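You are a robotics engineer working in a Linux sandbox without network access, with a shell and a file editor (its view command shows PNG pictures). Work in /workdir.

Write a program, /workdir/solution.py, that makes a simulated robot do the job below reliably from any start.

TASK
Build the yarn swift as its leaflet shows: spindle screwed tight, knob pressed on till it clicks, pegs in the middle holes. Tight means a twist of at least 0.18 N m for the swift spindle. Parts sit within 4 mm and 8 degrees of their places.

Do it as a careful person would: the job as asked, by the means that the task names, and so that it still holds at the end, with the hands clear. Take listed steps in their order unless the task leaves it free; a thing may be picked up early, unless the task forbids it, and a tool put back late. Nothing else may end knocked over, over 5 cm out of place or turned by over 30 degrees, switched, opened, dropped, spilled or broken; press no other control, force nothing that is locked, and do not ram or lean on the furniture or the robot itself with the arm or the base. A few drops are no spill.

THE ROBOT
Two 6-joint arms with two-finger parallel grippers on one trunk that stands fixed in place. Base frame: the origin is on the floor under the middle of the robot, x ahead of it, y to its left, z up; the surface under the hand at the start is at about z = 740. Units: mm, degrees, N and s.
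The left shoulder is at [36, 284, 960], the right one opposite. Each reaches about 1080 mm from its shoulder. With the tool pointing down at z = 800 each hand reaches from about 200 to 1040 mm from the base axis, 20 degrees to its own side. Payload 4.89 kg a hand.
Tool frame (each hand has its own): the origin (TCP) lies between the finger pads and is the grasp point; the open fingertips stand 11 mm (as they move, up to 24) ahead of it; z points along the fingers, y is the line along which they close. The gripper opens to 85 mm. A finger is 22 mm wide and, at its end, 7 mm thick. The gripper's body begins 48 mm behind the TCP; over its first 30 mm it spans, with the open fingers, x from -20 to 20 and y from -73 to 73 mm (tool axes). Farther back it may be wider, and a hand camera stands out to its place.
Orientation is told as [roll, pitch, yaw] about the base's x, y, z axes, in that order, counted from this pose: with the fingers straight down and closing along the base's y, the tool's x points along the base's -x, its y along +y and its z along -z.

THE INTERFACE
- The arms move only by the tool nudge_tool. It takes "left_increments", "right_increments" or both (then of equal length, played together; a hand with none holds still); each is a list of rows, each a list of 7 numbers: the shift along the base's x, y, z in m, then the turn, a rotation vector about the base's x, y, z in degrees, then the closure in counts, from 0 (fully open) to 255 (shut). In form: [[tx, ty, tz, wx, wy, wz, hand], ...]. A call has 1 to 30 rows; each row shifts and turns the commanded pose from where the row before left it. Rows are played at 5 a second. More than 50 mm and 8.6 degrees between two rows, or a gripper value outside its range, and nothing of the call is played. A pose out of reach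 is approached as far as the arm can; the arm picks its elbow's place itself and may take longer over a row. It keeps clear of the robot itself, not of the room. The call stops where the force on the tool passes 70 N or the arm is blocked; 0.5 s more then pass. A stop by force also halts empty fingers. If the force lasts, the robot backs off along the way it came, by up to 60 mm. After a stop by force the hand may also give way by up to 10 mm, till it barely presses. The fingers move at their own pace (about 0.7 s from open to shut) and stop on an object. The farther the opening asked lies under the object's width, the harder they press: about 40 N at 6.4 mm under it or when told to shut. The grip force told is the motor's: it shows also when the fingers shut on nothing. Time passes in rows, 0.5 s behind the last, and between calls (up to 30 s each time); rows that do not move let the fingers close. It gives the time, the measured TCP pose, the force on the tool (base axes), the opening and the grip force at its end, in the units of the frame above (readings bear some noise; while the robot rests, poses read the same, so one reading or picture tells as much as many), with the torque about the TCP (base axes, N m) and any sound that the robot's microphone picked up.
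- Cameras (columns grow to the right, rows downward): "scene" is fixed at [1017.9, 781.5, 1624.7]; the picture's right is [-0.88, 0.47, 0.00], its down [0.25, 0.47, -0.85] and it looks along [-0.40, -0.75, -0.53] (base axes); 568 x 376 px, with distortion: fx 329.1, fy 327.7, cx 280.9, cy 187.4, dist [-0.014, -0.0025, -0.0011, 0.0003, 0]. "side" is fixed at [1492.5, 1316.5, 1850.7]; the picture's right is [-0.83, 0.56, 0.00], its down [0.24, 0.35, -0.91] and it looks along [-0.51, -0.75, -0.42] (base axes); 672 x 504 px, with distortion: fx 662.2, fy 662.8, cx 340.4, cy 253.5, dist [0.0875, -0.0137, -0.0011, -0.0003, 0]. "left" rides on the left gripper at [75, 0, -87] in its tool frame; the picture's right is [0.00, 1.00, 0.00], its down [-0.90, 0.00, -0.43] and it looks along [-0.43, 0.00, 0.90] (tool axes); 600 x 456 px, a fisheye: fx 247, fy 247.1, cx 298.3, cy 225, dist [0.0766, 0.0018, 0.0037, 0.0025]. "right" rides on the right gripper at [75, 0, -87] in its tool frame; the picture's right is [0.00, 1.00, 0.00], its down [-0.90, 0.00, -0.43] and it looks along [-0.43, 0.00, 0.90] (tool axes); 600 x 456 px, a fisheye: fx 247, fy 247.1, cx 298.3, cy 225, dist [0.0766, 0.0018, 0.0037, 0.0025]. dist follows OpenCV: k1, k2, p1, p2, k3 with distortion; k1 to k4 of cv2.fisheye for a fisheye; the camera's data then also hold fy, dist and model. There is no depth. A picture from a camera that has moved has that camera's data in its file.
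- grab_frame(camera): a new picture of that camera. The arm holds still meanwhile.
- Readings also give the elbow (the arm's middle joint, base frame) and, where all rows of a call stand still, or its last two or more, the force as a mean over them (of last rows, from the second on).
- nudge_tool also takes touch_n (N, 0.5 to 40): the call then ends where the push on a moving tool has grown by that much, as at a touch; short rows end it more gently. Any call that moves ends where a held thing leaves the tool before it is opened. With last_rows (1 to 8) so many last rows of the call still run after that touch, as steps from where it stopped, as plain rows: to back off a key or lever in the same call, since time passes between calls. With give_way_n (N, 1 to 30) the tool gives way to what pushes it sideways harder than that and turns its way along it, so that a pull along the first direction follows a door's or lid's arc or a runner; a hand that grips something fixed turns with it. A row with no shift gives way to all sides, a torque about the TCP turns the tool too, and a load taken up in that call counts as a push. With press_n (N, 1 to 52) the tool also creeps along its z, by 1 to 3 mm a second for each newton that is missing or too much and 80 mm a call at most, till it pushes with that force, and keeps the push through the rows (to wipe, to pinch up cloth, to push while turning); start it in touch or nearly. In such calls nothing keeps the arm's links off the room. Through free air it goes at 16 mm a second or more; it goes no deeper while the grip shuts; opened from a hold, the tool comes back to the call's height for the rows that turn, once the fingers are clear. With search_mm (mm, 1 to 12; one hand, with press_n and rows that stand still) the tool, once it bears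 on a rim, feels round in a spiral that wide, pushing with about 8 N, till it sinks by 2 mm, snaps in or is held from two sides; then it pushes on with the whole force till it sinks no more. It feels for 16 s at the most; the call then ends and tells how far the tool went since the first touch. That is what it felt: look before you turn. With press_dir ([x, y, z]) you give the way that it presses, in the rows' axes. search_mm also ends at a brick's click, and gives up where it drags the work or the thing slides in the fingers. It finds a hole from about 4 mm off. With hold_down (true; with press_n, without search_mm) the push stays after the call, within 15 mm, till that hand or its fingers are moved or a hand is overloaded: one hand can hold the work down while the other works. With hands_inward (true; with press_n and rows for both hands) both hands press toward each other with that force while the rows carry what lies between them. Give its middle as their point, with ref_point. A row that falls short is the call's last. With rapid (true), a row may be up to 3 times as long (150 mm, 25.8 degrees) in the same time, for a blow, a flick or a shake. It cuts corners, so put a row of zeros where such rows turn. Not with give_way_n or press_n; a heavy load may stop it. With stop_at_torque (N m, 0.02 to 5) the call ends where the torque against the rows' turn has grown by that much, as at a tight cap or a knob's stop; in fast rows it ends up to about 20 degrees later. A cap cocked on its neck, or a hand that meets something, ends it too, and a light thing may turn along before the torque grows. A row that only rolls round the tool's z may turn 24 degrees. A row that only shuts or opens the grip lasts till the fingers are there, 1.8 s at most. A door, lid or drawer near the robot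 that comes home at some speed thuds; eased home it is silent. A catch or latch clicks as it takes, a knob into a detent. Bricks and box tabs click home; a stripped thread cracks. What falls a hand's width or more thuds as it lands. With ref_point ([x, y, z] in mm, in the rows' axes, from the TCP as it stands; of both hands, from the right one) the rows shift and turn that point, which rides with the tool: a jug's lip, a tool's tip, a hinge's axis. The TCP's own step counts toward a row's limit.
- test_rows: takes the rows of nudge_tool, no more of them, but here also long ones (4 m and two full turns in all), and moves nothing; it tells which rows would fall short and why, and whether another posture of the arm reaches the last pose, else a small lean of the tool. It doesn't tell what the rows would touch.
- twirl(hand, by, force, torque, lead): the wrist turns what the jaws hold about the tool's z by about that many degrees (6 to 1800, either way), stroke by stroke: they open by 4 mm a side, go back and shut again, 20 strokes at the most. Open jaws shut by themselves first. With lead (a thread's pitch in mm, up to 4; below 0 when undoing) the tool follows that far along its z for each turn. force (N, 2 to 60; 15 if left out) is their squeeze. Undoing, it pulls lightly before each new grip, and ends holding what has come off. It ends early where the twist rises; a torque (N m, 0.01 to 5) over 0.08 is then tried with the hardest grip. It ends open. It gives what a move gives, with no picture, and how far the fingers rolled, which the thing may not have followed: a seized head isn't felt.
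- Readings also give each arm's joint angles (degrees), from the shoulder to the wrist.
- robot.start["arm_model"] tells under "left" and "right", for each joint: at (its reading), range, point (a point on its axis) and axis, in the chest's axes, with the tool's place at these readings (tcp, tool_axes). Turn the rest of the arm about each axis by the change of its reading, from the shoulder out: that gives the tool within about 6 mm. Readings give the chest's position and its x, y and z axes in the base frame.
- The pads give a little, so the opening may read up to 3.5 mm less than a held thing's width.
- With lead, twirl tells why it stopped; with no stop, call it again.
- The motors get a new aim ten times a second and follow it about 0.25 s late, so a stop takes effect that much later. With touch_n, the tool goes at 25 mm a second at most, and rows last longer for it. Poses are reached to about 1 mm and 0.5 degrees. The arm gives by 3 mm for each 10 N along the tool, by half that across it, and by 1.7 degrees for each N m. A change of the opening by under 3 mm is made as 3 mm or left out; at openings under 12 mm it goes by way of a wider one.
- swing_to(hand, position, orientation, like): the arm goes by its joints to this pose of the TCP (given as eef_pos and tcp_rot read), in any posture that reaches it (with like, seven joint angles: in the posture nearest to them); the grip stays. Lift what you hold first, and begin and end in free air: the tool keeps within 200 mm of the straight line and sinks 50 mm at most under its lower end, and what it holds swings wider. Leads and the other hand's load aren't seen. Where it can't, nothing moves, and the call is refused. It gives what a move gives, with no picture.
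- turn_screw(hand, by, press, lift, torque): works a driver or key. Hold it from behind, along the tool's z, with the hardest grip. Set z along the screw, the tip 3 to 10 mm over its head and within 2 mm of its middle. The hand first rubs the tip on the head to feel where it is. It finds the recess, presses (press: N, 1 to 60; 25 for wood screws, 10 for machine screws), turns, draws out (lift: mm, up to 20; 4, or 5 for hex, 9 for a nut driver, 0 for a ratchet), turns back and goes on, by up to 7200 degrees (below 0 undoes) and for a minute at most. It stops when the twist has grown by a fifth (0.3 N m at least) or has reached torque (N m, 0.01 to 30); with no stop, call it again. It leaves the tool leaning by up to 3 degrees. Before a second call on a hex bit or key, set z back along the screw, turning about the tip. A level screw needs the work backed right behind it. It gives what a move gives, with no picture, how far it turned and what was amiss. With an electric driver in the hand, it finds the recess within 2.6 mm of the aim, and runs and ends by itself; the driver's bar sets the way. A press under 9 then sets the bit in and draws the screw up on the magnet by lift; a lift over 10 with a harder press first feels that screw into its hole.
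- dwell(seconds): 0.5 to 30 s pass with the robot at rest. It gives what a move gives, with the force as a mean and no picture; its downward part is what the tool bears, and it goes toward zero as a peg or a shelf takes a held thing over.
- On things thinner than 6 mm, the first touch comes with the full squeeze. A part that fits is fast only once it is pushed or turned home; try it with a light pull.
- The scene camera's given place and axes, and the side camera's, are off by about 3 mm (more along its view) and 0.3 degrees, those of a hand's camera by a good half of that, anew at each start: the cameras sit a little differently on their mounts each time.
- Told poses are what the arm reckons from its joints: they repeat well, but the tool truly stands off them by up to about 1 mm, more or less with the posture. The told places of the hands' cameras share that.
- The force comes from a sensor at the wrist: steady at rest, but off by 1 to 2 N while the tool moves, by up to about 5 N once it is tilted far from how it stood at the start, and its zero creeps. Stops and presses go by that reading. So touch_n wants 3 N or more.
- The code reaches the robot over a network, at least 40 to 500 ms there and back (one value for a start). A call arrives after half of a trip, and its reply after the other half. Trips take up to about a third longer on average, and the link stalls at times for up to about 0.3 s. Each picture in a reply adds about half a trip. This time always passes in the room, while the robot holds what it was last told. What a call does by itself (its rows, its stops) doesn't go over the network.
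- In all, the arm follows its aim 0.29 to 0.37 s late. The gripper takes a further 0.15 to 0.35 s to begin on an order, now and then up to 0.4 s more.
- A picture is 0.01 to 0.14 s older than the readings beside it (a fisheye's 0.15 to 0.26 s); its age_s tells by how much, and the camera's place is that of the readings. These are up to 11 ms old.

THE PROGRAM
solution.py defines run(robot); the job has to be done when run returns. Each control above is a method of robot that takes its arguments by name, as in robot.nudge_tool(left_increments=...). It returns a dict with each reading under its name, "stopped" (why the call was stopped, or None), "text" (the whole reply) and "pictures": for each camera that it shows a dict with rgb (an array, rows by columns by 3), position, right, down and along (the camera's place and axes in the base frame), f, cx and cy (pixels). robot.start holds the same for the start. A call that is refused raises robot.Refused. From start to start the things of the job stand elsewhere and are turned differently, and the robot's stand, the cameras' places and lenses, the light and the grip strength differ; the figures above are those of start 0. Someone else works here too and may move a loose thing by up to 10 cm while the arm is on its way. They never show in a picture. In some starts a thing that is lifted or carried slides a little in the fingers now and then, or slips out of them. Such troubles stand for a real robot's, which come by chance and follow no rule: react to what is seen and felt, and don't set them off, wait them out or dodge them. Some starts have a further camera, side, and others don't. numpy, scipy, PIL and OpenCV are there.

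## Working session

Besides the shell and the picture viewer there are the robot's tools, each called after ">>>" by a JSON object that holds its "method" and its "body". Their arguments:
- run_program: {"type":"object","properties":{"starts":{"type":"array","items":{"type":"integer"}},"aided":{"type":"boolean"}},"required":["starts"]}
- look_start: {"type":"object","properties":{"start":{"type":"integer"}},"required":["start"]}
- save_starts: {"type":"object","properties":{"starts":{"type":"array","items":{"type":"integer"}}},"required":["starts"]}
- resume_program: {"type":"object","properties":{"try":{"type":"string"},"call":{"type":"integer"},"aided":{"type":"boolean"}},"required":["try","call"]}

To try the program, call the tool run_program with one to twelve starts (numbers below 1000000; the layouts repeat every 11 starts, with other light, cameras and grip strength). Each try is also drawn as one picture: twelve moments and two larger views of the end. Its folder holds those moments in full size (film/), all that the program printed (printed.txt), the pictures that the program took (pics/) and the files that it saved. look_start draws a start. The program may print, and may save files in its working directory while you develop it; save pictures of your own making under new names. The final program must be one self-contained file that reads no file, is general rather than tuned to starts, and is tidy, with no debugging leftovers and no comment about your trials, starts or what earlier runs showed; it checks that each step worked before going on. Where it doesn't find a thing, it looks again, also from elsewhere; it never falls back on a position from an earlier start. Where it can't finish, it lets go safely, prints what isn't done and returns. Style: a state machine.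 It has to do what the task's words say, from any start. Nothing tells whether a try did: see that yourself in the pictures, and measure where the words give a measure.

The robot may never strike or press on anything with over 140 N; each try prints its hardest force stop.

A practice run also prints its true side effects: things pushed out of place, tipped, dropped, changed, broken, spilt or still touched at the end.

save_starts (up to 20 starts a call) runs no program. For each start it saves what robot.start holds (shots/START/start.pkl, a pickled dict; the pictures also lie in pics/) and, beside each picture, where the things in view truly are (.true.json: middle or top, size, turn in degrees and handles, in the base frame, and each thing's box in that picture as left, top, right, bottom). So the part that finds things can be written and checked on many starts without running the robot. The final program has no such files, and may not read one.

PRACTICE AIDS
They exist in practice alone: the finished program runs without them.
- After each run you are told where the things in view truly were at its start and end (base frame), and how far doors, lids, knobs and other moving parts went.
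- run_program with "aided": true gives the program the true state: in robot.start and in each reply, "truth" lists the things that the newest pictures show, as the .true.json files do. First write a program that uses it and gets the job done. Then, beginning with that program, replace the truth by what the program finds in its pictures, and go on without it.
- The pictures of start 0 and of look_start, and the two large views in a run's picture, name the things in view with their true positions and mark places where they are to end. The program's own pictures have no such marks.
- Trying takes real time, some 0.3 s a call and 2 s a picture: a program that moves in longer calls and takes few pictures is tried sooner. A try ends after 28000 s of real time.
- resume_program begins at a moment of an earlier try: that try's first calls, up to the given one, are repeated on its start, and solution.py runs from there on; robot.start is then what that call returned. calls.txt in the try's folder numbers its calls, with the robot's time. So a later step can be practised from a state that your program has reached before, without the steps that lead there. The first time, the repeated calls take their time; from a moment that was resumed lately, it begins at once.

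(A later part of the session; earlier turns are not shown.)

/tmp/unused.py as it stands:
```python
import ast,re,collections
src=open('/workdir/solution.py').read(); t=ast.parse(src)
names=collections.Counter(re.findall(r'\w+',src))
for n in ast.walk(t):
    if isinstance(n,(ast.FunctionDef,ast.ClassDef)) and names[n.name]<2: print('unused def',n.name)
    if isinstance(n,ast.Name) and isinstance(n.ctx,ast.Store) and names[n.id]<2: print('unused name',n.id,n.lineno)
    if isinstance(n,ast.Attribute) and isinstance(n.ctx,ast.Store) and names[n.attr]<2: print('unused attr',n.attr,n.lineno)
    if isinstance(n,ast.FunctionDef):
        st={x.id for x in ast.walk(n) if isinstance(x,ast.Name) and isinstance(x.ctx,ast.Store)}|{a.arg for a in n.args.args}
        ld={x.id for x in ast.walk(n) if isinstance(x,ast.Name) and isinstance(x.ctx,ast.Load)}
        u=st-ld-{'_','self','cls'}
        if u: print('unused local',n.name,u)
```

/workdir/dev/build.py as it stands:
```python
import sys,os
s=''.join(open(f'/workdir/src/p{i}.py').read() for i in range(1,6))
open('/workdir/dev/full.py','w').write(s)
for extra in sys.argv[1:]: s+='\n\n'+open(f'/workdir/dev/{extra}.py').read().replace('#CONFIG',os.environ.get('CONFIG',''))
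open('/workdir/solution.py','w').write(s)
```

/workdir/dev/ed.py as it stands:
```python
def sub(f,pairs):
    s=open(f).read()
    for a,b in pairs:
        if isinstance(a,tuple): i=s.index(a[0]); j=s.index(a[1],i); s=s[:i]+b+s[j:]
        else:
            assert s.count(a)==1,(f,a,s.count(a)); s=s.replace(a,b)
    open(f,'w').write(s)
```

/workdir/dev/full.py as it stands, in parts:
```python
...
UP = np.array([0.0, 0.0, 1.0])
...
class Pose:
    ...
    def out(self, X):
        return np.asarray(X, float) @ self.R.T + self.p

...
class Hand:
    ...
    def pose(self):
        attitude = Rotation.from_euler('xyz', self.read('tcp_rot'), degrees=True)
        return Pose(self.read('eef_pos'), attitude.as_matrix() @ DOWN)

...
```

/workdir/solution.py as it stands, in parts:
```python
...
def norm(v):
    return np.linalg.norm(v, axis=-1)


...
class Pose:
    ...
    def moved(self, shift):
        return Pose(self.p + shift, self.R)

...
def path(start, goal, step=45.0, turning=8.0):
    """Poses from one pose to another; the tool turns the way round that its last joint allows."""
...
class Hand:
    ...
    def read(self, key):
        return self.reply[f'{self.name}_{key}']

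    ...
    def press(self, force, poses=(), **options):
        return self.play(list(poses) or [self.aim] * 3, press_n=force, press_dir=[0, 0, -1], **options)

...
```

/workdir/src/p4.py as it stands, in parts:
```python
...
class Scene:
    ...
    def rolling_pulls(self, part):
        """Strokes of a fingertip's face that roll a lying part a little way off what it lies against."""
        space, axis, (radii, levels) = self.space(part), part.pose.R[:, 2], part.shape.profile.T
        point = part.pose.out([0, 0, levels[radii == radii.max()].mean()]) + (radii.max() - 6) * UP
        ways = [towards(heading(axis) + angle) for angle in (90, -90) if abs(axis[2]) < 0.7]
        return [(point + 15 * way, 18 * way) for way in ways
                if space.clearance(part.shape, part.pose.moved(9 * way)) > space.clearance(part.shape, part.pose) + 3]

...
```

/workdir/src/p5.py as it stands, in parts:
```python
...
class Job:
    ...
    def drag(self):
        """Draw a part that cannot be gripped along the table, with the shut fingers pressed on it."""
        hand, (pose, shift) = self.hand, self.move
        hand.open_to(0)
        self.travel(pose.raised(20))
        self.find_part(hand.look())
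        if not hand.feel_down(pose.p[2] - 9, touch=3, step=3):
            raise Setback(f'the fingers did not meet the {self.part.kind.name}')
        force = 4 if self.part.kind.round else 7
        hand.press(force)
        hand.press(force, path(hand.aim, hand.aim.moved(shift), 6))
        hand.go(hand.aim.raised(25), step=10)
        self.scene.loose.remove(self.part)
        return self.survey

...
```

```bash
cd /workdir; grep -v "swift \|BAD\|known\|recount" runs/047_start170/log.txt | cut -c1-200 | sed -n 1,75p
```

```text
#457 t=729.4 survey 
      detect: missing [] clutter 622 [('leaflet', [770.0, -195.0, 741.0], 28), ('peg block', [480.0, 11.0, 753.0], 0), ('roller', [435.0, 179.0, 763.0], 0), ('peg', [742.0, -187.0, 750.0], 93), ('roll
#475 t=747.3 choose 
#475 t=747.3 examine peg
      refit peg [ 741.5 -187.1  749.6] d [-0.2 -0.  -0.4] w [ 0.  -0.   0.5] shown 1.0 col 0.71 bare 0.00 edges 0.79 votes 92  err [-0.2 -1.1  0.6] ttilt 93
      refit peg [ 741.5 -187.2  749.7] d [ 0. -0.  0.] w [ 0. -0. -0.] shown 1.0 col 0.71 bare 0.00 edges 0.79 votes 92  err [-0.1 -1.1  0.6] ttilt 93
#478 t=762.7 plan peg
      TURNING -22.0 width 28.00000000000005 at [694.7 -22.1 810.8]
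#478 t=762.7 turn_arms peg
      #483 774.6 {'touch_n': 6} p [694.  -21.8 811.3] F [0.1, -0.4, 0.7] M [0.03, 0.0, 0.0] gap 44.0 | 
#493 t=788.0 choose peg
#493 t=788.0 examine peg
      refit peg [ 741.2 -186.7  748.4] d [-0.3  0.4 -1.3] w [ 0.  -0.3 -0.1] shown 1.0 col 0.79 bare 0.00 edges 0.90 votes 104  err [-0.4 -0.7 -0.5] ttilt 93
      refit peg [ 741.2 -186.7  748.3] d [ 0.  0. -0.] w [ 0.  -0.1 -0. ] shown 1.0 col 0.79 bare 0.00 edges 0.90 votes 104  err [-0.4 -0.7 -0.5] ttilt 93
#497 t=797.2 plan peg
#497 t=797.2 drag peg
      refit peg [ 741.4 -186.9  749. ] d [ 0.2 -0.2  0.7] w [ 0.  -0.3  0.2] shown 0.6 col 0.25 bare 0.00 edges 0.83 votes 59  err [-0.2 -0.8  0.3] ttilt 93
      #502 807.3 {'touch_n': 3} p [ 737.4 -173.7  778.9] F [0.0, 0.2, 1.9] M [-0.01, -0.02, 0.03] gap 0.0 | stopped in row 9 (left hand): the force on the tool changed by as much as was asked; the com
      #503 808.6 {'press_n': 4} p [ 737.4 -173.7  778.7] F [-0.3, 0.1, 4.7] M [-0.01, 0.05, 0.01] gap 0.0 | 
      #504 810.1 {'press_n': 4} p [ 735.7 -155.9  775.4] F [0.2, 0.3, 0.5] M [-0.04, 0.0, 0.01] gap 0.0 | 
#505 t=811.4 survey peg
      detect: missing [] clutter 516 [('leaflet', [769.0, -196.0, 741.0], 28), ('peg block', [480.0, 10.0, 754.0], 0), ('roller', [361.0, -13.0, 763.0], 0), ('peg', [742.0, -187.0, 751.0], 92), ('roll
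#524 t=834.6 choose peg
#524 t=834.6 examine peg
      refit peg [ 741.7 -187.1  748.3] d [-0.1  0.1 -2.7] w [ 0.1 -0.9 -0.7] shown 1.0 col 0.80 bare 0.00 edges 0.90 votes 102  err [ 0.1 -1.   0.1] ttilt 93
      refit peg [ 741.7 -187.1  748.3] d [-0.  0. -0.] w [-0.  0.  0.] shown 1.0 col 0.80 bare 0.00 edges 0.91 votes 104  err [ 0.1 -1.   0. ] ttilt 93
#527 t=851.0 plan peg
#527 t=851.0 drag peg
      refit peg [ 741.9 -187.1  748.6] d [0.2 0.  0.4] w [-0.1  1.5  0.3] shown 0.6 col 0.26 bare 0.00 edges 0.73 votes 53  err [ 0.2 -0.9 -0.2] ttilt 93
      #533 867.5 {'touch_n': 3} p [ 738.4 -174.4  779.3] F [0.1, -0.4, 0.8] M [0.03, 0.01, 0.01] gap 0.0 | stopped in row 9 (left hand): the force on the tool changed by as much as was asked; the comm
      #534 868.8 {'press_n': 4} p [ 738.4 -174.4  779.1] F [-0.9, 0.0, 3.9] M [0.02, -0.01, 0.02] gap 0.0 | 
      #535 870.3 {'press_n': 4} p [ 737.2 -156.3  776.1] F [0.8, 0.1, 1.2] M [0.02, 0.09, -0.01] gap 0.0 | 
#536 t=871.6 survey peg
      detect: missing [] clutter 556 [('leaflet', [769.0, -194.0, 740.0], 28), ('peg block', [480.0, 11.0, 754.0], 0), ('peg', [742.0, -183.0, 749.0], 93), ('roller', [350.0, 57.0, 763.0], 0), ('rolle
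#555 t=892.6 choose peg
#555 t=892.6 examine peg
      refit peg [ 741.5 -183.3  749.6] d [-0.3 -0.1  0.7] w [-0.   0.3 -0.2] shown 1.0 col 0.69 bare 0.00 edges 0.85 votes 106  err [-0.1 -1.4  0.5] ttilt 93
      refit peg [ 741.5 -183.3  749.6] d [ 0. -0.  0.] w [-0.  0.  0.] shown 1.0 col 0.69 bare 0.00 edges 0.85 votes 108  err [-0.1 -1.4  0.5] ttilt 93
#558 t=906.1 plan peg
#558 t=906.1 drag peg
      refit peg [ 741.4 -183.1  749.1] d [-0.1  0.2 -0.5] w [ 0.1 -0.7  0. ] shown 0.6 col 0.28 bare 0.00 edges 0.73 votes 54  err [-0.2 -1.2  0.3] ttilt 93
      #563 915.5 {'touch_n': 3} p [ 738.6 -170.4  779.1] F [0.2, 1.0, 2.1] M [-0.11, 0.01, 0.0] gap 0.0 | stopped in row 9 (left hand): the force on the tool changed by as much as was asked; the comma
      #564 916.8 {'press_n': 4} p [ 738.6 -170.5  779. ] F [-0.3, 1.3, 4.8] M [-0.16, 0.05, 0.0] gap 0.0 | 
      #565 918.3 {'press_n': 4} p [ 737.3 -151.4  776.3] F [0.9, 0.5, 0.2] M [-0.08, 0.09, -0.03] gap 0.0 | 
#566 t=919.6 survey peg
      detect: missing [] clutter 614 [('leaflet', [770.0, -195.0, 741.0], 28), ('peg block', [480.0, 11.0, 753.0], 0), ('peg', [741.0, -179.0, 750.0], 93), ('roller', [434.0, 179.0, 763.0], 0), ('roll
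#585 t=940.9 choose peg
#585 t=940.9 examine peg
      refit peg [ 741.  -179.3  748.8] d [-0.5  0.1 -1.3] w [ 0.  -0.2  0.2] shown 1.0 col 0.68 bare 0.00 edges 0.89 votes 114  err [-0.6 -1.6 -0.2] ttilt 93
      refit peg [ 741.  -179.3  748.8] d [ 0.  0. -0.] w [ 0. -0. -0.] shown 1.0 col 0.68 bare 0.00 edges 0.89 votes 114  err [-0.6 -1.6 -0.3] ttilt 93
#588 t=956.4 plan peg
#588 t=956.4 drag peg
      refit peg [ 741.3 -179.3  748.9] d [0.2 0.  0.1] w [-0.   0.2  0.1] shown 0.6 col 0.39 bare 0.00 edges 0.71 votes 57  err [-0.3 -1.6 -0.3] ttilt 93
      #593 965.9 {'touch_n': 3} p [ 738.1 -167.   779.3] F [0.6, 0.5, 0.5] M [-0.07, 0.06, -0.01] gap 0.0 | stopped in row 9 (left hand): the force on the tool changed by as much as was asked; the com
      #594 967.2 {'press_n': 4} p [ 738.1 -167.   779.2] F [0.1, 1.1, 3.9] M [-0.11, 0.11, -0.03] gap 0.0 | 
      #595 968.7 {'press_n': 4} p [ 736.2 -148.6  776.4] F [0.6, -0.2, 1.1] M [0.07, 0.06, -0.02] gap 0.0 | 
#596 t=970.0 survey peg
      detect: missing [] clutter 506 [('leaflet', [769.0, -196.0, 741.0], 28), ('peg block', [480.0, 10.0, 753.0], 0), ('roller', [361.0, -13.0, 763.0], 0), ('peg', [741.0, -175.0, 752.0], 95), ('roll
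#615 t=993.0 choose peg
#615 t=993.0 examine peg
      refit peg [ 741.  -175.2  749.3] d [ 0.1 -0.2 -2.2] w [ 0.2 -4.1  0.4] shown 1.0 col 0.76 bare 0.00 edges 0.82 votes 97  err [-0.6 -0.7  1.3] ttilt 93
      refit peg [ 741.2 -175.3  748.2] d [ 0.2 -0.1 -1.2] w [ 0.2 -3.5  0.4] shown 1.0 col 0.75 bare 0.00 edges 0.82 votes 96  err [-0.4 -0.6  1.5] ttilt 93
#618 t=1008.6 plan peg
#618 t=1008.6 drag peg
      refit peg [ 740.4 -175.8  749. ] d [-0.8 -0.5  0.8] w [-0.   0.3  0.6] shown 0.4 col 0.56 bare 0.00 edges 0.83 votes 36  err [-1.2 -0.9  2.2] ttilt 93
      #623 1025.3 {'touch_n': 3} p [ 750.6 -172.1  780.5] F [-0.1, 0.2, -0.1] M [0.0, -0.1, -0.01] gap 0.0 | stopped in row 10 (left hand): the force on the tool changed by as much as was asked; the c
      #624 1026.6 {'press_n': 4} p [ 750.5 -172.1  780.3] F [-0.3, 1.0, 4.2] M [0.02, -0.03, 0.0] gap 0.0 | 
      #625 1028.3 {'press_n': 4} p [ 723.6 -174.7  781.6] F [2.7, 1.2, 3.4] M [-0.13, -0.04, -0.06] gap 0.0 | 
#626 t=1029.6 survey peg
      detect: missing [] clutter 556 [('leaflet', [768.0, -194.0, 741.0], 28), ('peg block', [480.0, 11.0, 753.0], 0), ('roller', [351.0, 57.0, 763.0], 0), ('peg', [716.0, -179.0, 749.0], 94), ('rolle
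#646 t=1055.2 choose peg
#646 t=1055.2 examine peg
      refit peg [ 716.1 -178.6  748.9] d [-0.4 -0.   0.3] w [ 0.2 -0.6  0. ] shown 1.0 col 0.74 bare 0.00 edges 0.71 votes 100  err [-0.2 -1.  -0.1] ttilt 93
      refit peg [ 716.1 -178.5  748.7] d [ 0.   0.1 -0.2] w [ 0.  -0.1 -0. ] shown 1.0 col 0.74 bare 0.00 edges 0.71 votes 100  err [-0.1 -0.9 -0.3] ttilt 93
#649 t=1069.6 plan peg
```

```bash
cd /workdir; export OMP_NUM_THREADS=1; cat > /tmp/e4.py <<'EOF'
exec(open('dev/ed.py').read())
sub('src/p5.py',[
("hand.press(force, path(hand.aim, hand.aim.moved(shift), 6))","hand.press(force, path(hand.aim, hand.aim.moved(shift), 6 if norm(shift) > 20 else 1))"),
])
EOF
python3 /tmp/e4.py; CONFIG="Job.pick=lambda s:None" python3 dev/mkres.py 046_start170 457; grep -n "Job.pick=" solution.py
```

```text
1971:Job.pick=lambda s:None
```

>>> {"method": "resume_program", "body": {"try": "046_start170", "call": 457, "aided": true}}

```text
start 170: the program ran to its end; ended at 966 s after 130 calls; force stops 0; side effects: none; picture: runs/048_start170/film.png
truly, at the start (base frame, mm): lower swift foot middle [656.0, -21.0, 750.0], turned 135.0 degrees; upper swift foot middle [805.0, 60.0, 750.0], turned 90.0 degrees; bearing washer middle [668.0, 119.0, 744.0], turned 142.0 degrees; swift arm middle [870.0, 26.0, 748.0], turned -95.0 degrees; swift arm middle [976.0, 72.0, 748.0], turned -82.0 degrees; swift peg middle [449.0, 102.0, 788.0], turned -160.0 degrees; yarn roller middle [352.0, 59.0, 762.0], turned -107.0 degrees; swift peg middle [464.0, 59.0, 788.0], turned -160.0 degrees; yarn roller middle [361.0, -11.0, 762.0], turned -160.0 degrees; swift peg middle [479.0, 17.0, 788.0], turned -160.0 degrees; yarn roller middle [365.0, -136.0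, 762.0], turned -23.0 degrees; swift peg middle [494.0, -25.0, 788.0], turned -160.0 degrees; yarn roller middle [436.0, 180.0, 762.0], turned 40.0 degrees; swift spindle middle [472.0, -157.0, 755.0], turned 153.0 degrees; swift knob middle [609.0, 174.0, 750.0], turned -99.0 degrees; peg block middle [480.0, 12.0, 753.0], turned -160.0 degrees
truly, at the end (base frame, mm): lower swift foot middle [656.0, -32.0, 750.0], turned 150.0 degrees; upper swift foot middle [656.0, -32.0, 750.0], turned 60.0 degrees; swift arm middle [656.0, -32.0, 792.0], turned -96.0 degrees; swift arm middle [656.0, -32.0, 792.0], turned 173.0 degrees; swift peg middle [665.0, 57.0, 822.0], turned 178.0 degrees; yarn roller middle [352.0, 59.0, 762.0], turned -107.0 degrees; swift peg middle [746.0, -43.0, 822.0], turned 177.0 degrees; yarn roller middle [361.0, -11.0, 762.0], turned -160.0 degrees; swift peg middle [765.0, -173.0, 748.0], turned -83.0 degrees; yarn roller middle [365.0, -136.0, 762.0], turned -23.0 degrees; swift peg middle [567.0, -21.0, 822.0], turned 177.0 degrees; yarn roller middle [436.0, 180.0, 762.0], turned 40.0 degrees; swift spindle middle [656.0, -32.0, 777.0], turned -32.0 degrees; swift knob middle [656.0, -32.0, 812.0], turned -114.0 degrees; yarn swift leaflet middle [786.0, -287.0, 873.0], turned -170.0 degrees; peg block middle [480.0, 12.0, 753.0], turned -160.0 degrees
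Not done: the peg is not fitted; the roller is not fitted.
```

```bash
cd /workdir; grep -v "swift \|BAD\|known\|recount\|detect" runs/048_start170/log.txt | cut -c1-170 | sed -n 8,75p
```

```text
#478 t=763.3 turn_arms peg
      #485 777.1 {'touch_n': 6} p [695.  -22.  810.9] F [0.1, 0.1, -0.4] M [-0.01, 0.01, 0.0] gap 44.0 | 
#492 t=787.8 choose peg
#492 t=787.8 examine peg
      refit peg [ 741.4 -186.9  749.4] d [ 0.1  0.2 -0.3] w [-0.   0.2  0.1] shown 1.0 col 0.73 bare 0.00 edges 0.84 votes 96  err [-0.2 -0.8 -0.1] ttilt 93
      refit peg [ 741.4 -187.   749.6] d [ 0.  -0.   0.2] w [-0.   0.2  0. ] shown 1.0 col 0.73 bare 0.00 edges 0.82 votes 94  err [-0.2 -0.8 -0. ] ttilt 93
#496 t=797.1 plan peg
#496 t=797.1 drag peg
      refit peg [ 741.2 -186.9  750.1] d [-0.2  0.1  0.5] w [ 0.2 -1.5 -0.3] shown 0.6 col 0.29 bare 0.00 edges 0.75 votes 58  err [-0.4 -0.8  1.1] ttilt 93
      #501 807.3 {'touch_n': 3} p [ 738.7 -173.7  779.2] F [0.5, 0.6, 1.3] M [-0.08, 0.03, 0.0] gap 0.0 | stopped in row 9 (left hand): the force on the tool changed by a
      #502 808.6 {'press_n': 4} p [ 738.7 -173.8  779. ] F [-0.2, 0.8, 4.5] M [-0.13, 0.04, 0.01] gap 0.0 | 
      #503 812.9 {'press_n': 4} p [ 737.1 -156.4  769.3] F [0.1, 0.8, 0.8] M [-0.07, 0.0, 0.02] gap 0.0 | 
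#504 t=814.2 survey peg
#523 t=838.8 choose peg
#523 t=838.8 examine peg
      refit peg [ 741.7 -183.1  748.4] d [-0.3  0.5 -2.3] w [ 0.2 -2.4 -0.5] shown 1.0 col 0.81 bare 0.00 edges 0.90 votes 108  err [-0.8 -1.5  0.4] ttilt 93
      refit peg [ 741.8 -183.1  748.1] d [ 0.1  0.  -0.3] w [ 0.1 -1.4 -0.1] shown 1.0 col 0.81 bare 0.00 edges 0.90 votes 108  err [-0.8 -1.5  0.7] ttilt 93
#526 t=854.9 plan peg
#526 t=854.9 drag peg
      refit peg [ 741.7 -183.1  748.2] d [-0.1  0.   0.1] w [-0.2  3.5  0.3] shown 0.6 col 0.25 bare 0.00 edges 0.87 votes 66  err [-0.9 -1.4 -0.5] ttilt 93
      #532 871.1 {'touch_n': 3} p [ 739.4 -170.6  779.2] F [0.2, 0.5, 1.5] M [-0.09, 0.04, 0.01] gap 0.0 | stopped in row 9 (left hand): the force on the tool changed by 
      #533 872.4 {'press_n': 4} p [ 739.4 -170.6  779.1] F [0.0, 0.9, 3.5] M [-0.15, 0.06, 0.0] gap 0.0 | 
      #534 876.7 {'press_n': 4} p [ 738.1 -152.6  769. ] F [0.6, 0.3, 0.7] M [-0.03, 0.06, 0.0] gap 0.0 | 
#535 t=878.0 survey peg
#554 t=898.9 choose peg
#554 t=898.9 examine peg
      refit peg [ 741.8 -179.6  749.8] d [ 0.1 -0.5  0.1] w [ 0.  -0.1  0.2] shown 1.0 col 0.74 bare 0.00 edges 0.88 votes 107  err [-0.8 -1.2  0.4] ttilt 93
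      refit peg [ 741.8 -179.6  749.7] d [-0. -0. -0.] w [ 0.  -0.1 -0. ] shown 1.0 col 0.74 bare 0.00 edges 0.88 votes 108  err [-0.8 -1.2  0.4] ttilt 93
#557 t=913.4 plan peg
#557 t=913.4 drag peg
      refit peg [ 741.6 -179.2  749.5] d [-0.2  0.4 -0.3] w [ 0.1 -1.2 -0.1] shown 0.7 col 0.48 bare 0.00 edges 0.88 votes 73  err [-0.9 -0.9  0.6] ttilt 93
      #562 922.9 {'touch_n': 3} p [ 739.4 -165.3  778.8] F [0.2, 0.3, 1.3] M [-0.01, 0.02, 0.01] gap 0.0 | stopped in row 9 (left hand): the force on the tool changed by 
      #563 924.2 {'press_n': 4} p [ 739.4 -165.3  778.7] F [-0.5, 0.5, 4.6] M [-0.01, 0.03, 0.02] gap 0.0 | 
      #564 928.7 {'press_n': 4} p [ 737.6 -148.7  766.4] F [0.0, -0.1, 2.7] M [-0.04, -0.05, 0.02] gap 0.0 | 
#565 t=930.0 survey peg
#584 t=951.5 choose peg
#584 t=951.5 examine peg
      refit peg [ 742.5 -175.6  748.5] d [-0.4  0.2 -1.5] w [-0.   0.2  0.1] shown 1.0 col 0.74 bare 0.00 edges 0.89 votes 109  err [-0.1 -1.4 -0.4] ttilt 93
      refit peg [ 742.5 -175.6  748.6] d [-0.  -0.   0.1] w [-0.   0.1  0. ] shown 1.0 col 0.74 bare 0.00 edges 0.91 votes 111  err [-0.1 -1.4 -0.4] ttilt 93
#587 t=966.0 plan peg
      SHIFT [ 742.5 -175.6  748.6] -> [ 452.  -168.   748.7] width 75 spare 16 lean 25 roll 121
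#587 t=966.0 pick peg
END 966.0 587
```

```bash
cd /workdir; export OMP_NUM_THREADS=1; cat > /tmp/e5.py <<'EOF'
exec(open('dev/ed.py').read())
sub('src/p4.py',[
("""        point = part.pose.out([0, 0, levels[radii == radii.max()].mean()]) + (radii.max() - 6) * UP
""","""        top = part.pose.out([0, 0, levels[radii == radii.max()].mean()]) + radii.max() * UP
"""),
("""        return [(point + 15 * way, 18 * way) for way in ways
""","""        return [(top + ahead * (way - 0.35 * UP), pull * way) for way in ways for ahead, pull in ((9, 18), (15, 11))
"""),
])
EOF
python3 /tmp/e5.py; CONFIG="Job.pick=lambda s:None" python3 dev/mkres.py 046_start170 457
```

```text
(no output)
```

>>> {"method": "resume_program", "body": {"try": "046_start170", "call": 457, "aided": true}}

```text
start 170: the program ran to its end; ended at 966 s after 128 calls; force stops 0; side effects: none; picture: runs/049_start170/film.png
truly, at the start (base frame, mm): lower swift foot middle [656.0, -21.0, 750.0], turned 135.0 degrees; upper swift foot middle [805.0, 60.0, 750.0], turned 90.0 degrees; bearing washer middle [668.0, 119.0, 744.0], turned 142.0 degrees; swift arm middle [870.0, 26.0, 748.0], turned -95.0 degrees; swift arm middle [976.0, 72.0, 748.0], turned -82.0 degrees; swift peg middle [449.0, 102.0, 788.0], turned -160.0 degrees; yarn roller middle [352.0, 59.0, 762.0], turned -107.0 degrees; swift peg middle [464.0, 59.0, 788.0], turned -160.0 degrees; yarn roller middle [361.0, -11.0, 762.0], turned -160.0 degrees; swift peg middle [479.0, 17.0, 788.0], turned -160.0 degrees; yarn roller middle [365.0, -136.0, 762.0], turned -23.0 degrees; swift peg middle [494.0, -25.0, 788.0], turned -160.0 degrees; yarn roller middle [436.0, 180.0, 762.0], turned 40.0 degrees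; swift spindle middle [472.0, -157.0, 755.0], turned 153.0 degrees; swift knob middle [609.0, 174.0, 750.0], turned -99.0 degrees; peg block middle [480.0, 12.0, 753.0], turned -160.0 degrees
truly, at the end (base frame, mm): lower swift foot middle [656.0, -32.0, 750.0], turned 150.0 degrees; upper swift foot middle [656.0, -32.0, 750.0], turned 60.0 degrees; swift arm middle [656.0, -33.0, 792.0], turned -95.0 degrees; swift arm middle [656.0, -33.0, 792.0], turned 173.0 degrees; swift peg middle [665.0, 57.0, 822.0], turned 179.0 degrees; yarn roller middle [352.0, 59.0, 762.0], turned -107.0 degrees; swift peg middle [746.0, -43.0, 822.0], turned 178.0 degrees; yarn roller middle [361.0, -11.0, 762.0], turned -160.0 degrees; swift peg middle [764.0, -168.0, 748.0], turned -67.0 degrees; yarn roller middle [365.0, -136.0, 762.0], turned -23.0 degrees; swift peg middle [567.0, -22.0, 822.0], turned 177.0 degrees; yarn roller middle [436.0, 180.0, 762.0], turned 40.0 degrees; swift spindle middle [656.0, -32.0, 777.0], turned -32.0 degrees; swift knob middle [656.0, -32.0, 812.0], turned -114.0 degrees; yarn swift leaflet middle [786.0, -287.0, 873.0], turned -170.0 degrees; peg block middle [480.0, 12.0, 753.0], turned -160.0 degrees
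Not done: the peg is not fitted; the roller is not fitted.
```

```bash
cd /workdir; grep -v "swift \|BAD\|known\|recount\|detect" runs/049_start170/log.txt | cut -c1-150 | sed -n 8,75p
```

```text
#478 t=762.5 turn_arms peg
      #483 774.4 {'touch_n': 6} p [694.6 -22.2 810.4] F [-0.2, 0.3, 1.2] M [-0.05, -0.03, 0.01] gap 44.0 | 
#490 t=785.8 choose peg
#490 t=785.8 examine peg
      refit peg [ 741.2 -187.   749.3] d [-0.2 -0.  -0.1] w [-0.1  1.1  0.2] shown 1.0 col 0.70 bare 0.00 edges 0.92 votes 106  err [-0.4 -0.8 -0.3] t
      refit peg [ 741.3 -187.2  750.1] d [ 0.1 -0.2  0.8] w [-0.   0.3  0.1] shown 1.0 col 0.70 bare 0.00 edges 0.90 votes 100  err [-0.3 -1.   0.3] t
#494 t=795.0 plan peg
#494 t=795.0 drag peg
      refit peg [ 741.2 -186.8  749.9] d [-0.2  0.4 -0.1] w [ 0.6 -5.3 -1.1] shown 0.3 col 0.09 bare 0.00 edges 0.88 votes 42  err [-0.4 -1.   2.3] tt
      #499 805.3 {'touch_n': 3} p [ 740.1 -180.3  781.3] F [-0.6, 0.8, 1.0] M [-0.09, -0.09, 0.05] gap 0.0 | stopped in row 10 (left hand): the force 
      #500 806.6 {'press_n': 4} p [ 740.2 -180.4  781.3] F [-0.5, 0.6, 4.5] M [-0.06, -0.04, 0.04] gap 0.0 | 
      #501 810.9 {'press_n': 4} p [ 737.7 -162.3  778.2] F [0.1, 0.9, 3.0] M [-0.09, 0.08, -0.01] gap 0.0 | 
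#502 t=812.2 survey peg
#521 t=835.2 choose peg
#521 t=835.2 examine peg
      refit peg [ 741.6 -184.5  748.3] d [-0.   0.2 -3.5] w [ 0.1 -1.  -0.7] shown 1.0 col 0.78 bare 0.00 edges 0.80 votes 98  err [-0.  -1.   0.3] tt
      refit peg [ 741.6 -184.5  748.2] d [-0.   0.  -0.1] w [ 0.  -0.2 -0. ] shown 1.0 col 0.78 bare 0.00 edges 0.78 votes 96  err [-0.  -1.   0.2] tt
#524 t=850.2 plan peg
#524 t=850.2 drag peg
      refit peg [ 741.7 -184.4  748.8] d [0.1 0.  0.6] w [ 0.1 -1.3 -0.3] shown 0.3 col 0.21 bare 0.00 edges 0.83 votes 49  err [ 0.1 -1.1  1.4] ttilt
      #530 866.3 {'touch_n': 3} p [ 740.9 -176.6  781.3] F [0.4, 1.0, 1.1] M [-0.12, 0.03, 0.0] gap 0.0 | stopped in row 9 (left hand): the force on t
      #531 867.6 {'press_n': 4} p [ 740.4 -176.2  781. ] F [0.0, 0.6, 3.5] M [-0.14, -0.05, 0.02] gap 0.0 | 
      #532 872.1 {'press_n': 4} p [ 738.  -159.7  777.9] F [-0.6, 0.6, 4.7] M [-0.11, -0.04, 0.01] gap 0.0 | 
#533 t=873.4 survey peg
#552 t=894.5 choose peg
#552 t=894.5 examine peg
      refit peg [ 740.9 -175.7  749.8] d [-0.2 -0.1  1. ] w [ 0.1 -0.9  0. ] shown 1.0 col 0.77 bare 0.00 edges 0.94 votes 118  err [-0.7 -1.4  0.8] t
      refit peg [ 740.9 -175.6  749.5] d [-0.   0.1 -0.3] w [ 0.  -0.1 -0. ] shown 1.0 col 0.77 bare 0.00 edges 0.96 votes 120  err [-0.7 -1.3  0.6] t
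#555 t=908.0 plan peg
#555 t=908.0 drag peg
      refit peg [ 741.6 -175.3  748.7] d [ 0.7  0.3 -0.8] w [-0.2  1.8  0.2] shown 0.3 col 0.31 bare 0.00 edges 0.74 votes 44  err [-0.1 -0.9 -1. ] tt
      #560 923.1 {'touch_n': 3} p [ 739.  -168.2  781.2] F [0.0, 0.4, 1.0] M [-0.05, 0.01, 0.01] gap 0.0 | stopped in row 10 (left hand): the force on
      #561 924.4 {'press_n': 4} p [ 739.2 -168.4  781.3] F [-0.5, 0.8, 5.9] M [-0.08, 0.02, 0.0] gap 0.0 | 
      #562 928.7 {'press_n': 4} p [ 737.2 -149.8  778. ] F [-0.2, 0.7, 3.0] M [-0.05, 0.04, 0.0] gap 0.0 | 
#563 t=930.0 survey peg
#582 t=953.0 choose peg
#582 t=953.0 examine peg
      refit peg [ 741.1 -171.4  749.3] d [-0.3 -0.1 -1.1] w [ 0.  -0.3  0.4] shown 1.0 col 0.77 bare 0.00 edges 0.95 votes 120  err [-0.6 -1.   0.3] t
      refit peg [ 741.1 -171.4  749. ] d [ 0.   0.1 -0.2] w [ 0.  -0.2 -0. ] shown 1.0 col 0.77 bare 0.00 edges 0.93 votes 118  err [-0.5 -1.   0.1] t
#585 t=965.9 plan peg
      SHIFT [ 741.1 -171.4  749. ] -> [ 452.  -168.   748.7] width 75 spare 16 lean 0 roll -52
#585 t=965.9 pick peg
END 965.9 585
```

```bash
cd /workdir; export OMP_NUM_THREADS=1; python3 dev/build.py; (python3 dev/dry.py 0 1 2 3 4 5 > /tmp/d1.txt 2>&1 &); python3 dev/dry.py 6 7 8 10 12 31 > /tmp/d2.txt 2>&1; sleep 20; grep -c "is built" /tmp/d1.txt /tmp/d2.txt; grep -n '!!!!\|Setback\|Error' /tmp/d1.txt /tmp/d2.txt | head; python3 /tmp/unused.py; awk 'length>120' solution.py; diff /tmp/sol_039.py solution.py
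```

```text
/tmp/d1.txt:6
/tmp/d2.txt:6
unused def __matmul__
unused local edges {'eye'}
unused local edges {'eye'}
unused local plan_drag {'roll'}
1401a1402,1409
>     def rolling_pulls(self, part):
>         """Strokes of a fingertip's face that roll a lying part a little way off what it lies against."""
>         space, axis, (radii, levels) = self.space(part), part.pose.R[:, 2], part.shape.profile.T
>         top = part.pose.out([0, 0, levels[radii == radii.max()].mean()]) + radii.max() * UP
>         ways = [towards(heading(axis) + angle) for angle in (90, -90) if abs(axis[2]) < 0.7]
>         return [(top + ahead * (way - 0.35 * UP), pull * way) for way in ways for ahead, pull in ((9, 18), (15, 11))
>                 if space.clearance(part.shape, part.pose.moved(9 * way)) > space.clearance(part.shape, part.pose) + 3]
> 
1405c1413,1414
<         for point, shift in self.round_pulls(part) if part.kind.round else self.bar_pulls(part):
---
>         pulls = self.round_pulls(part) + self.rolling_pulls(part) if part.kind.round else self.bar_pulls(part)
>         for point, shift in pulls:
1546a1556,1562
>     def look_over(self, trusting):
>         """Look at the swift from three sides and count its pegs and rollers."""
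>         self.focus = self.scene.site.p + 70 * UP
>         views = [self.look_at(self.focus, 280, yaw) for yaw in (-110, 0, 110)]
>         self.find_swift(*views)
>         self.scene.recount(views, trusting)
> 
1717c1733
<         hand.press(force, path(hand.aim, hand.aim.moved(shift), 6))
---
>         hand.press(force, path(hand.aim, hand.aim.moved(shift), 6 if norm(shift) > 20 else 1))
1782c1798
<         above, inside = goal.raised(self.lead + 5), bottom.raised(max(0, self.lead - 3))
---
>         above, inside = goal.raised(self.lead + 5), bottom.raised(max(0, self.lead - (12 if on_arm else 3)))
1812c1828
<             return self.choose
---
>             return self.survey if move.target is move.grip.source else self.choose
1821a1838,1844
>         return self.count_pegs if self.part.kind is PEG and PEG not in self.scene.to_do else self.choose
> 
>     def count_pegs(self):
>         """Setting one peg can jolt another out, so all are counted before the rollers go on."""
>         self.look_over(trusting=True)
>         if PEG in self.scene.to_do:
>             raise Setback('a peg is no longer in its place')
1907c1930
<         """Look the swift over from three sides. Its arms are to stand midway between the feet, as in the leaflet."""
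---
>         """All parts are to be in their places, and the arms midway between the feet, as in the leaflet."""
1909,1912c1932
<         self.focus = scene.site.p + 70 * UP
<         views = [self.look_at(self.focus, 280, yaw) for yaw in (-110, 0, 110)]
<         self.find_swift(*views)
<         scene.recount(views, trusting=False)
---
>         self.look_over(trusting=False)
```

```bash
cd /workdir; cp solution.py /tmp/sol_050.py; rm -rf src_050; cp -r src src_050; tail -5 solution.py
```

```text
        self.travel(Pose((*SURVEY[0][:2], SURVEY_HEIGHT), tool(0)))


def run(robot):
    Job(robot).run()
```

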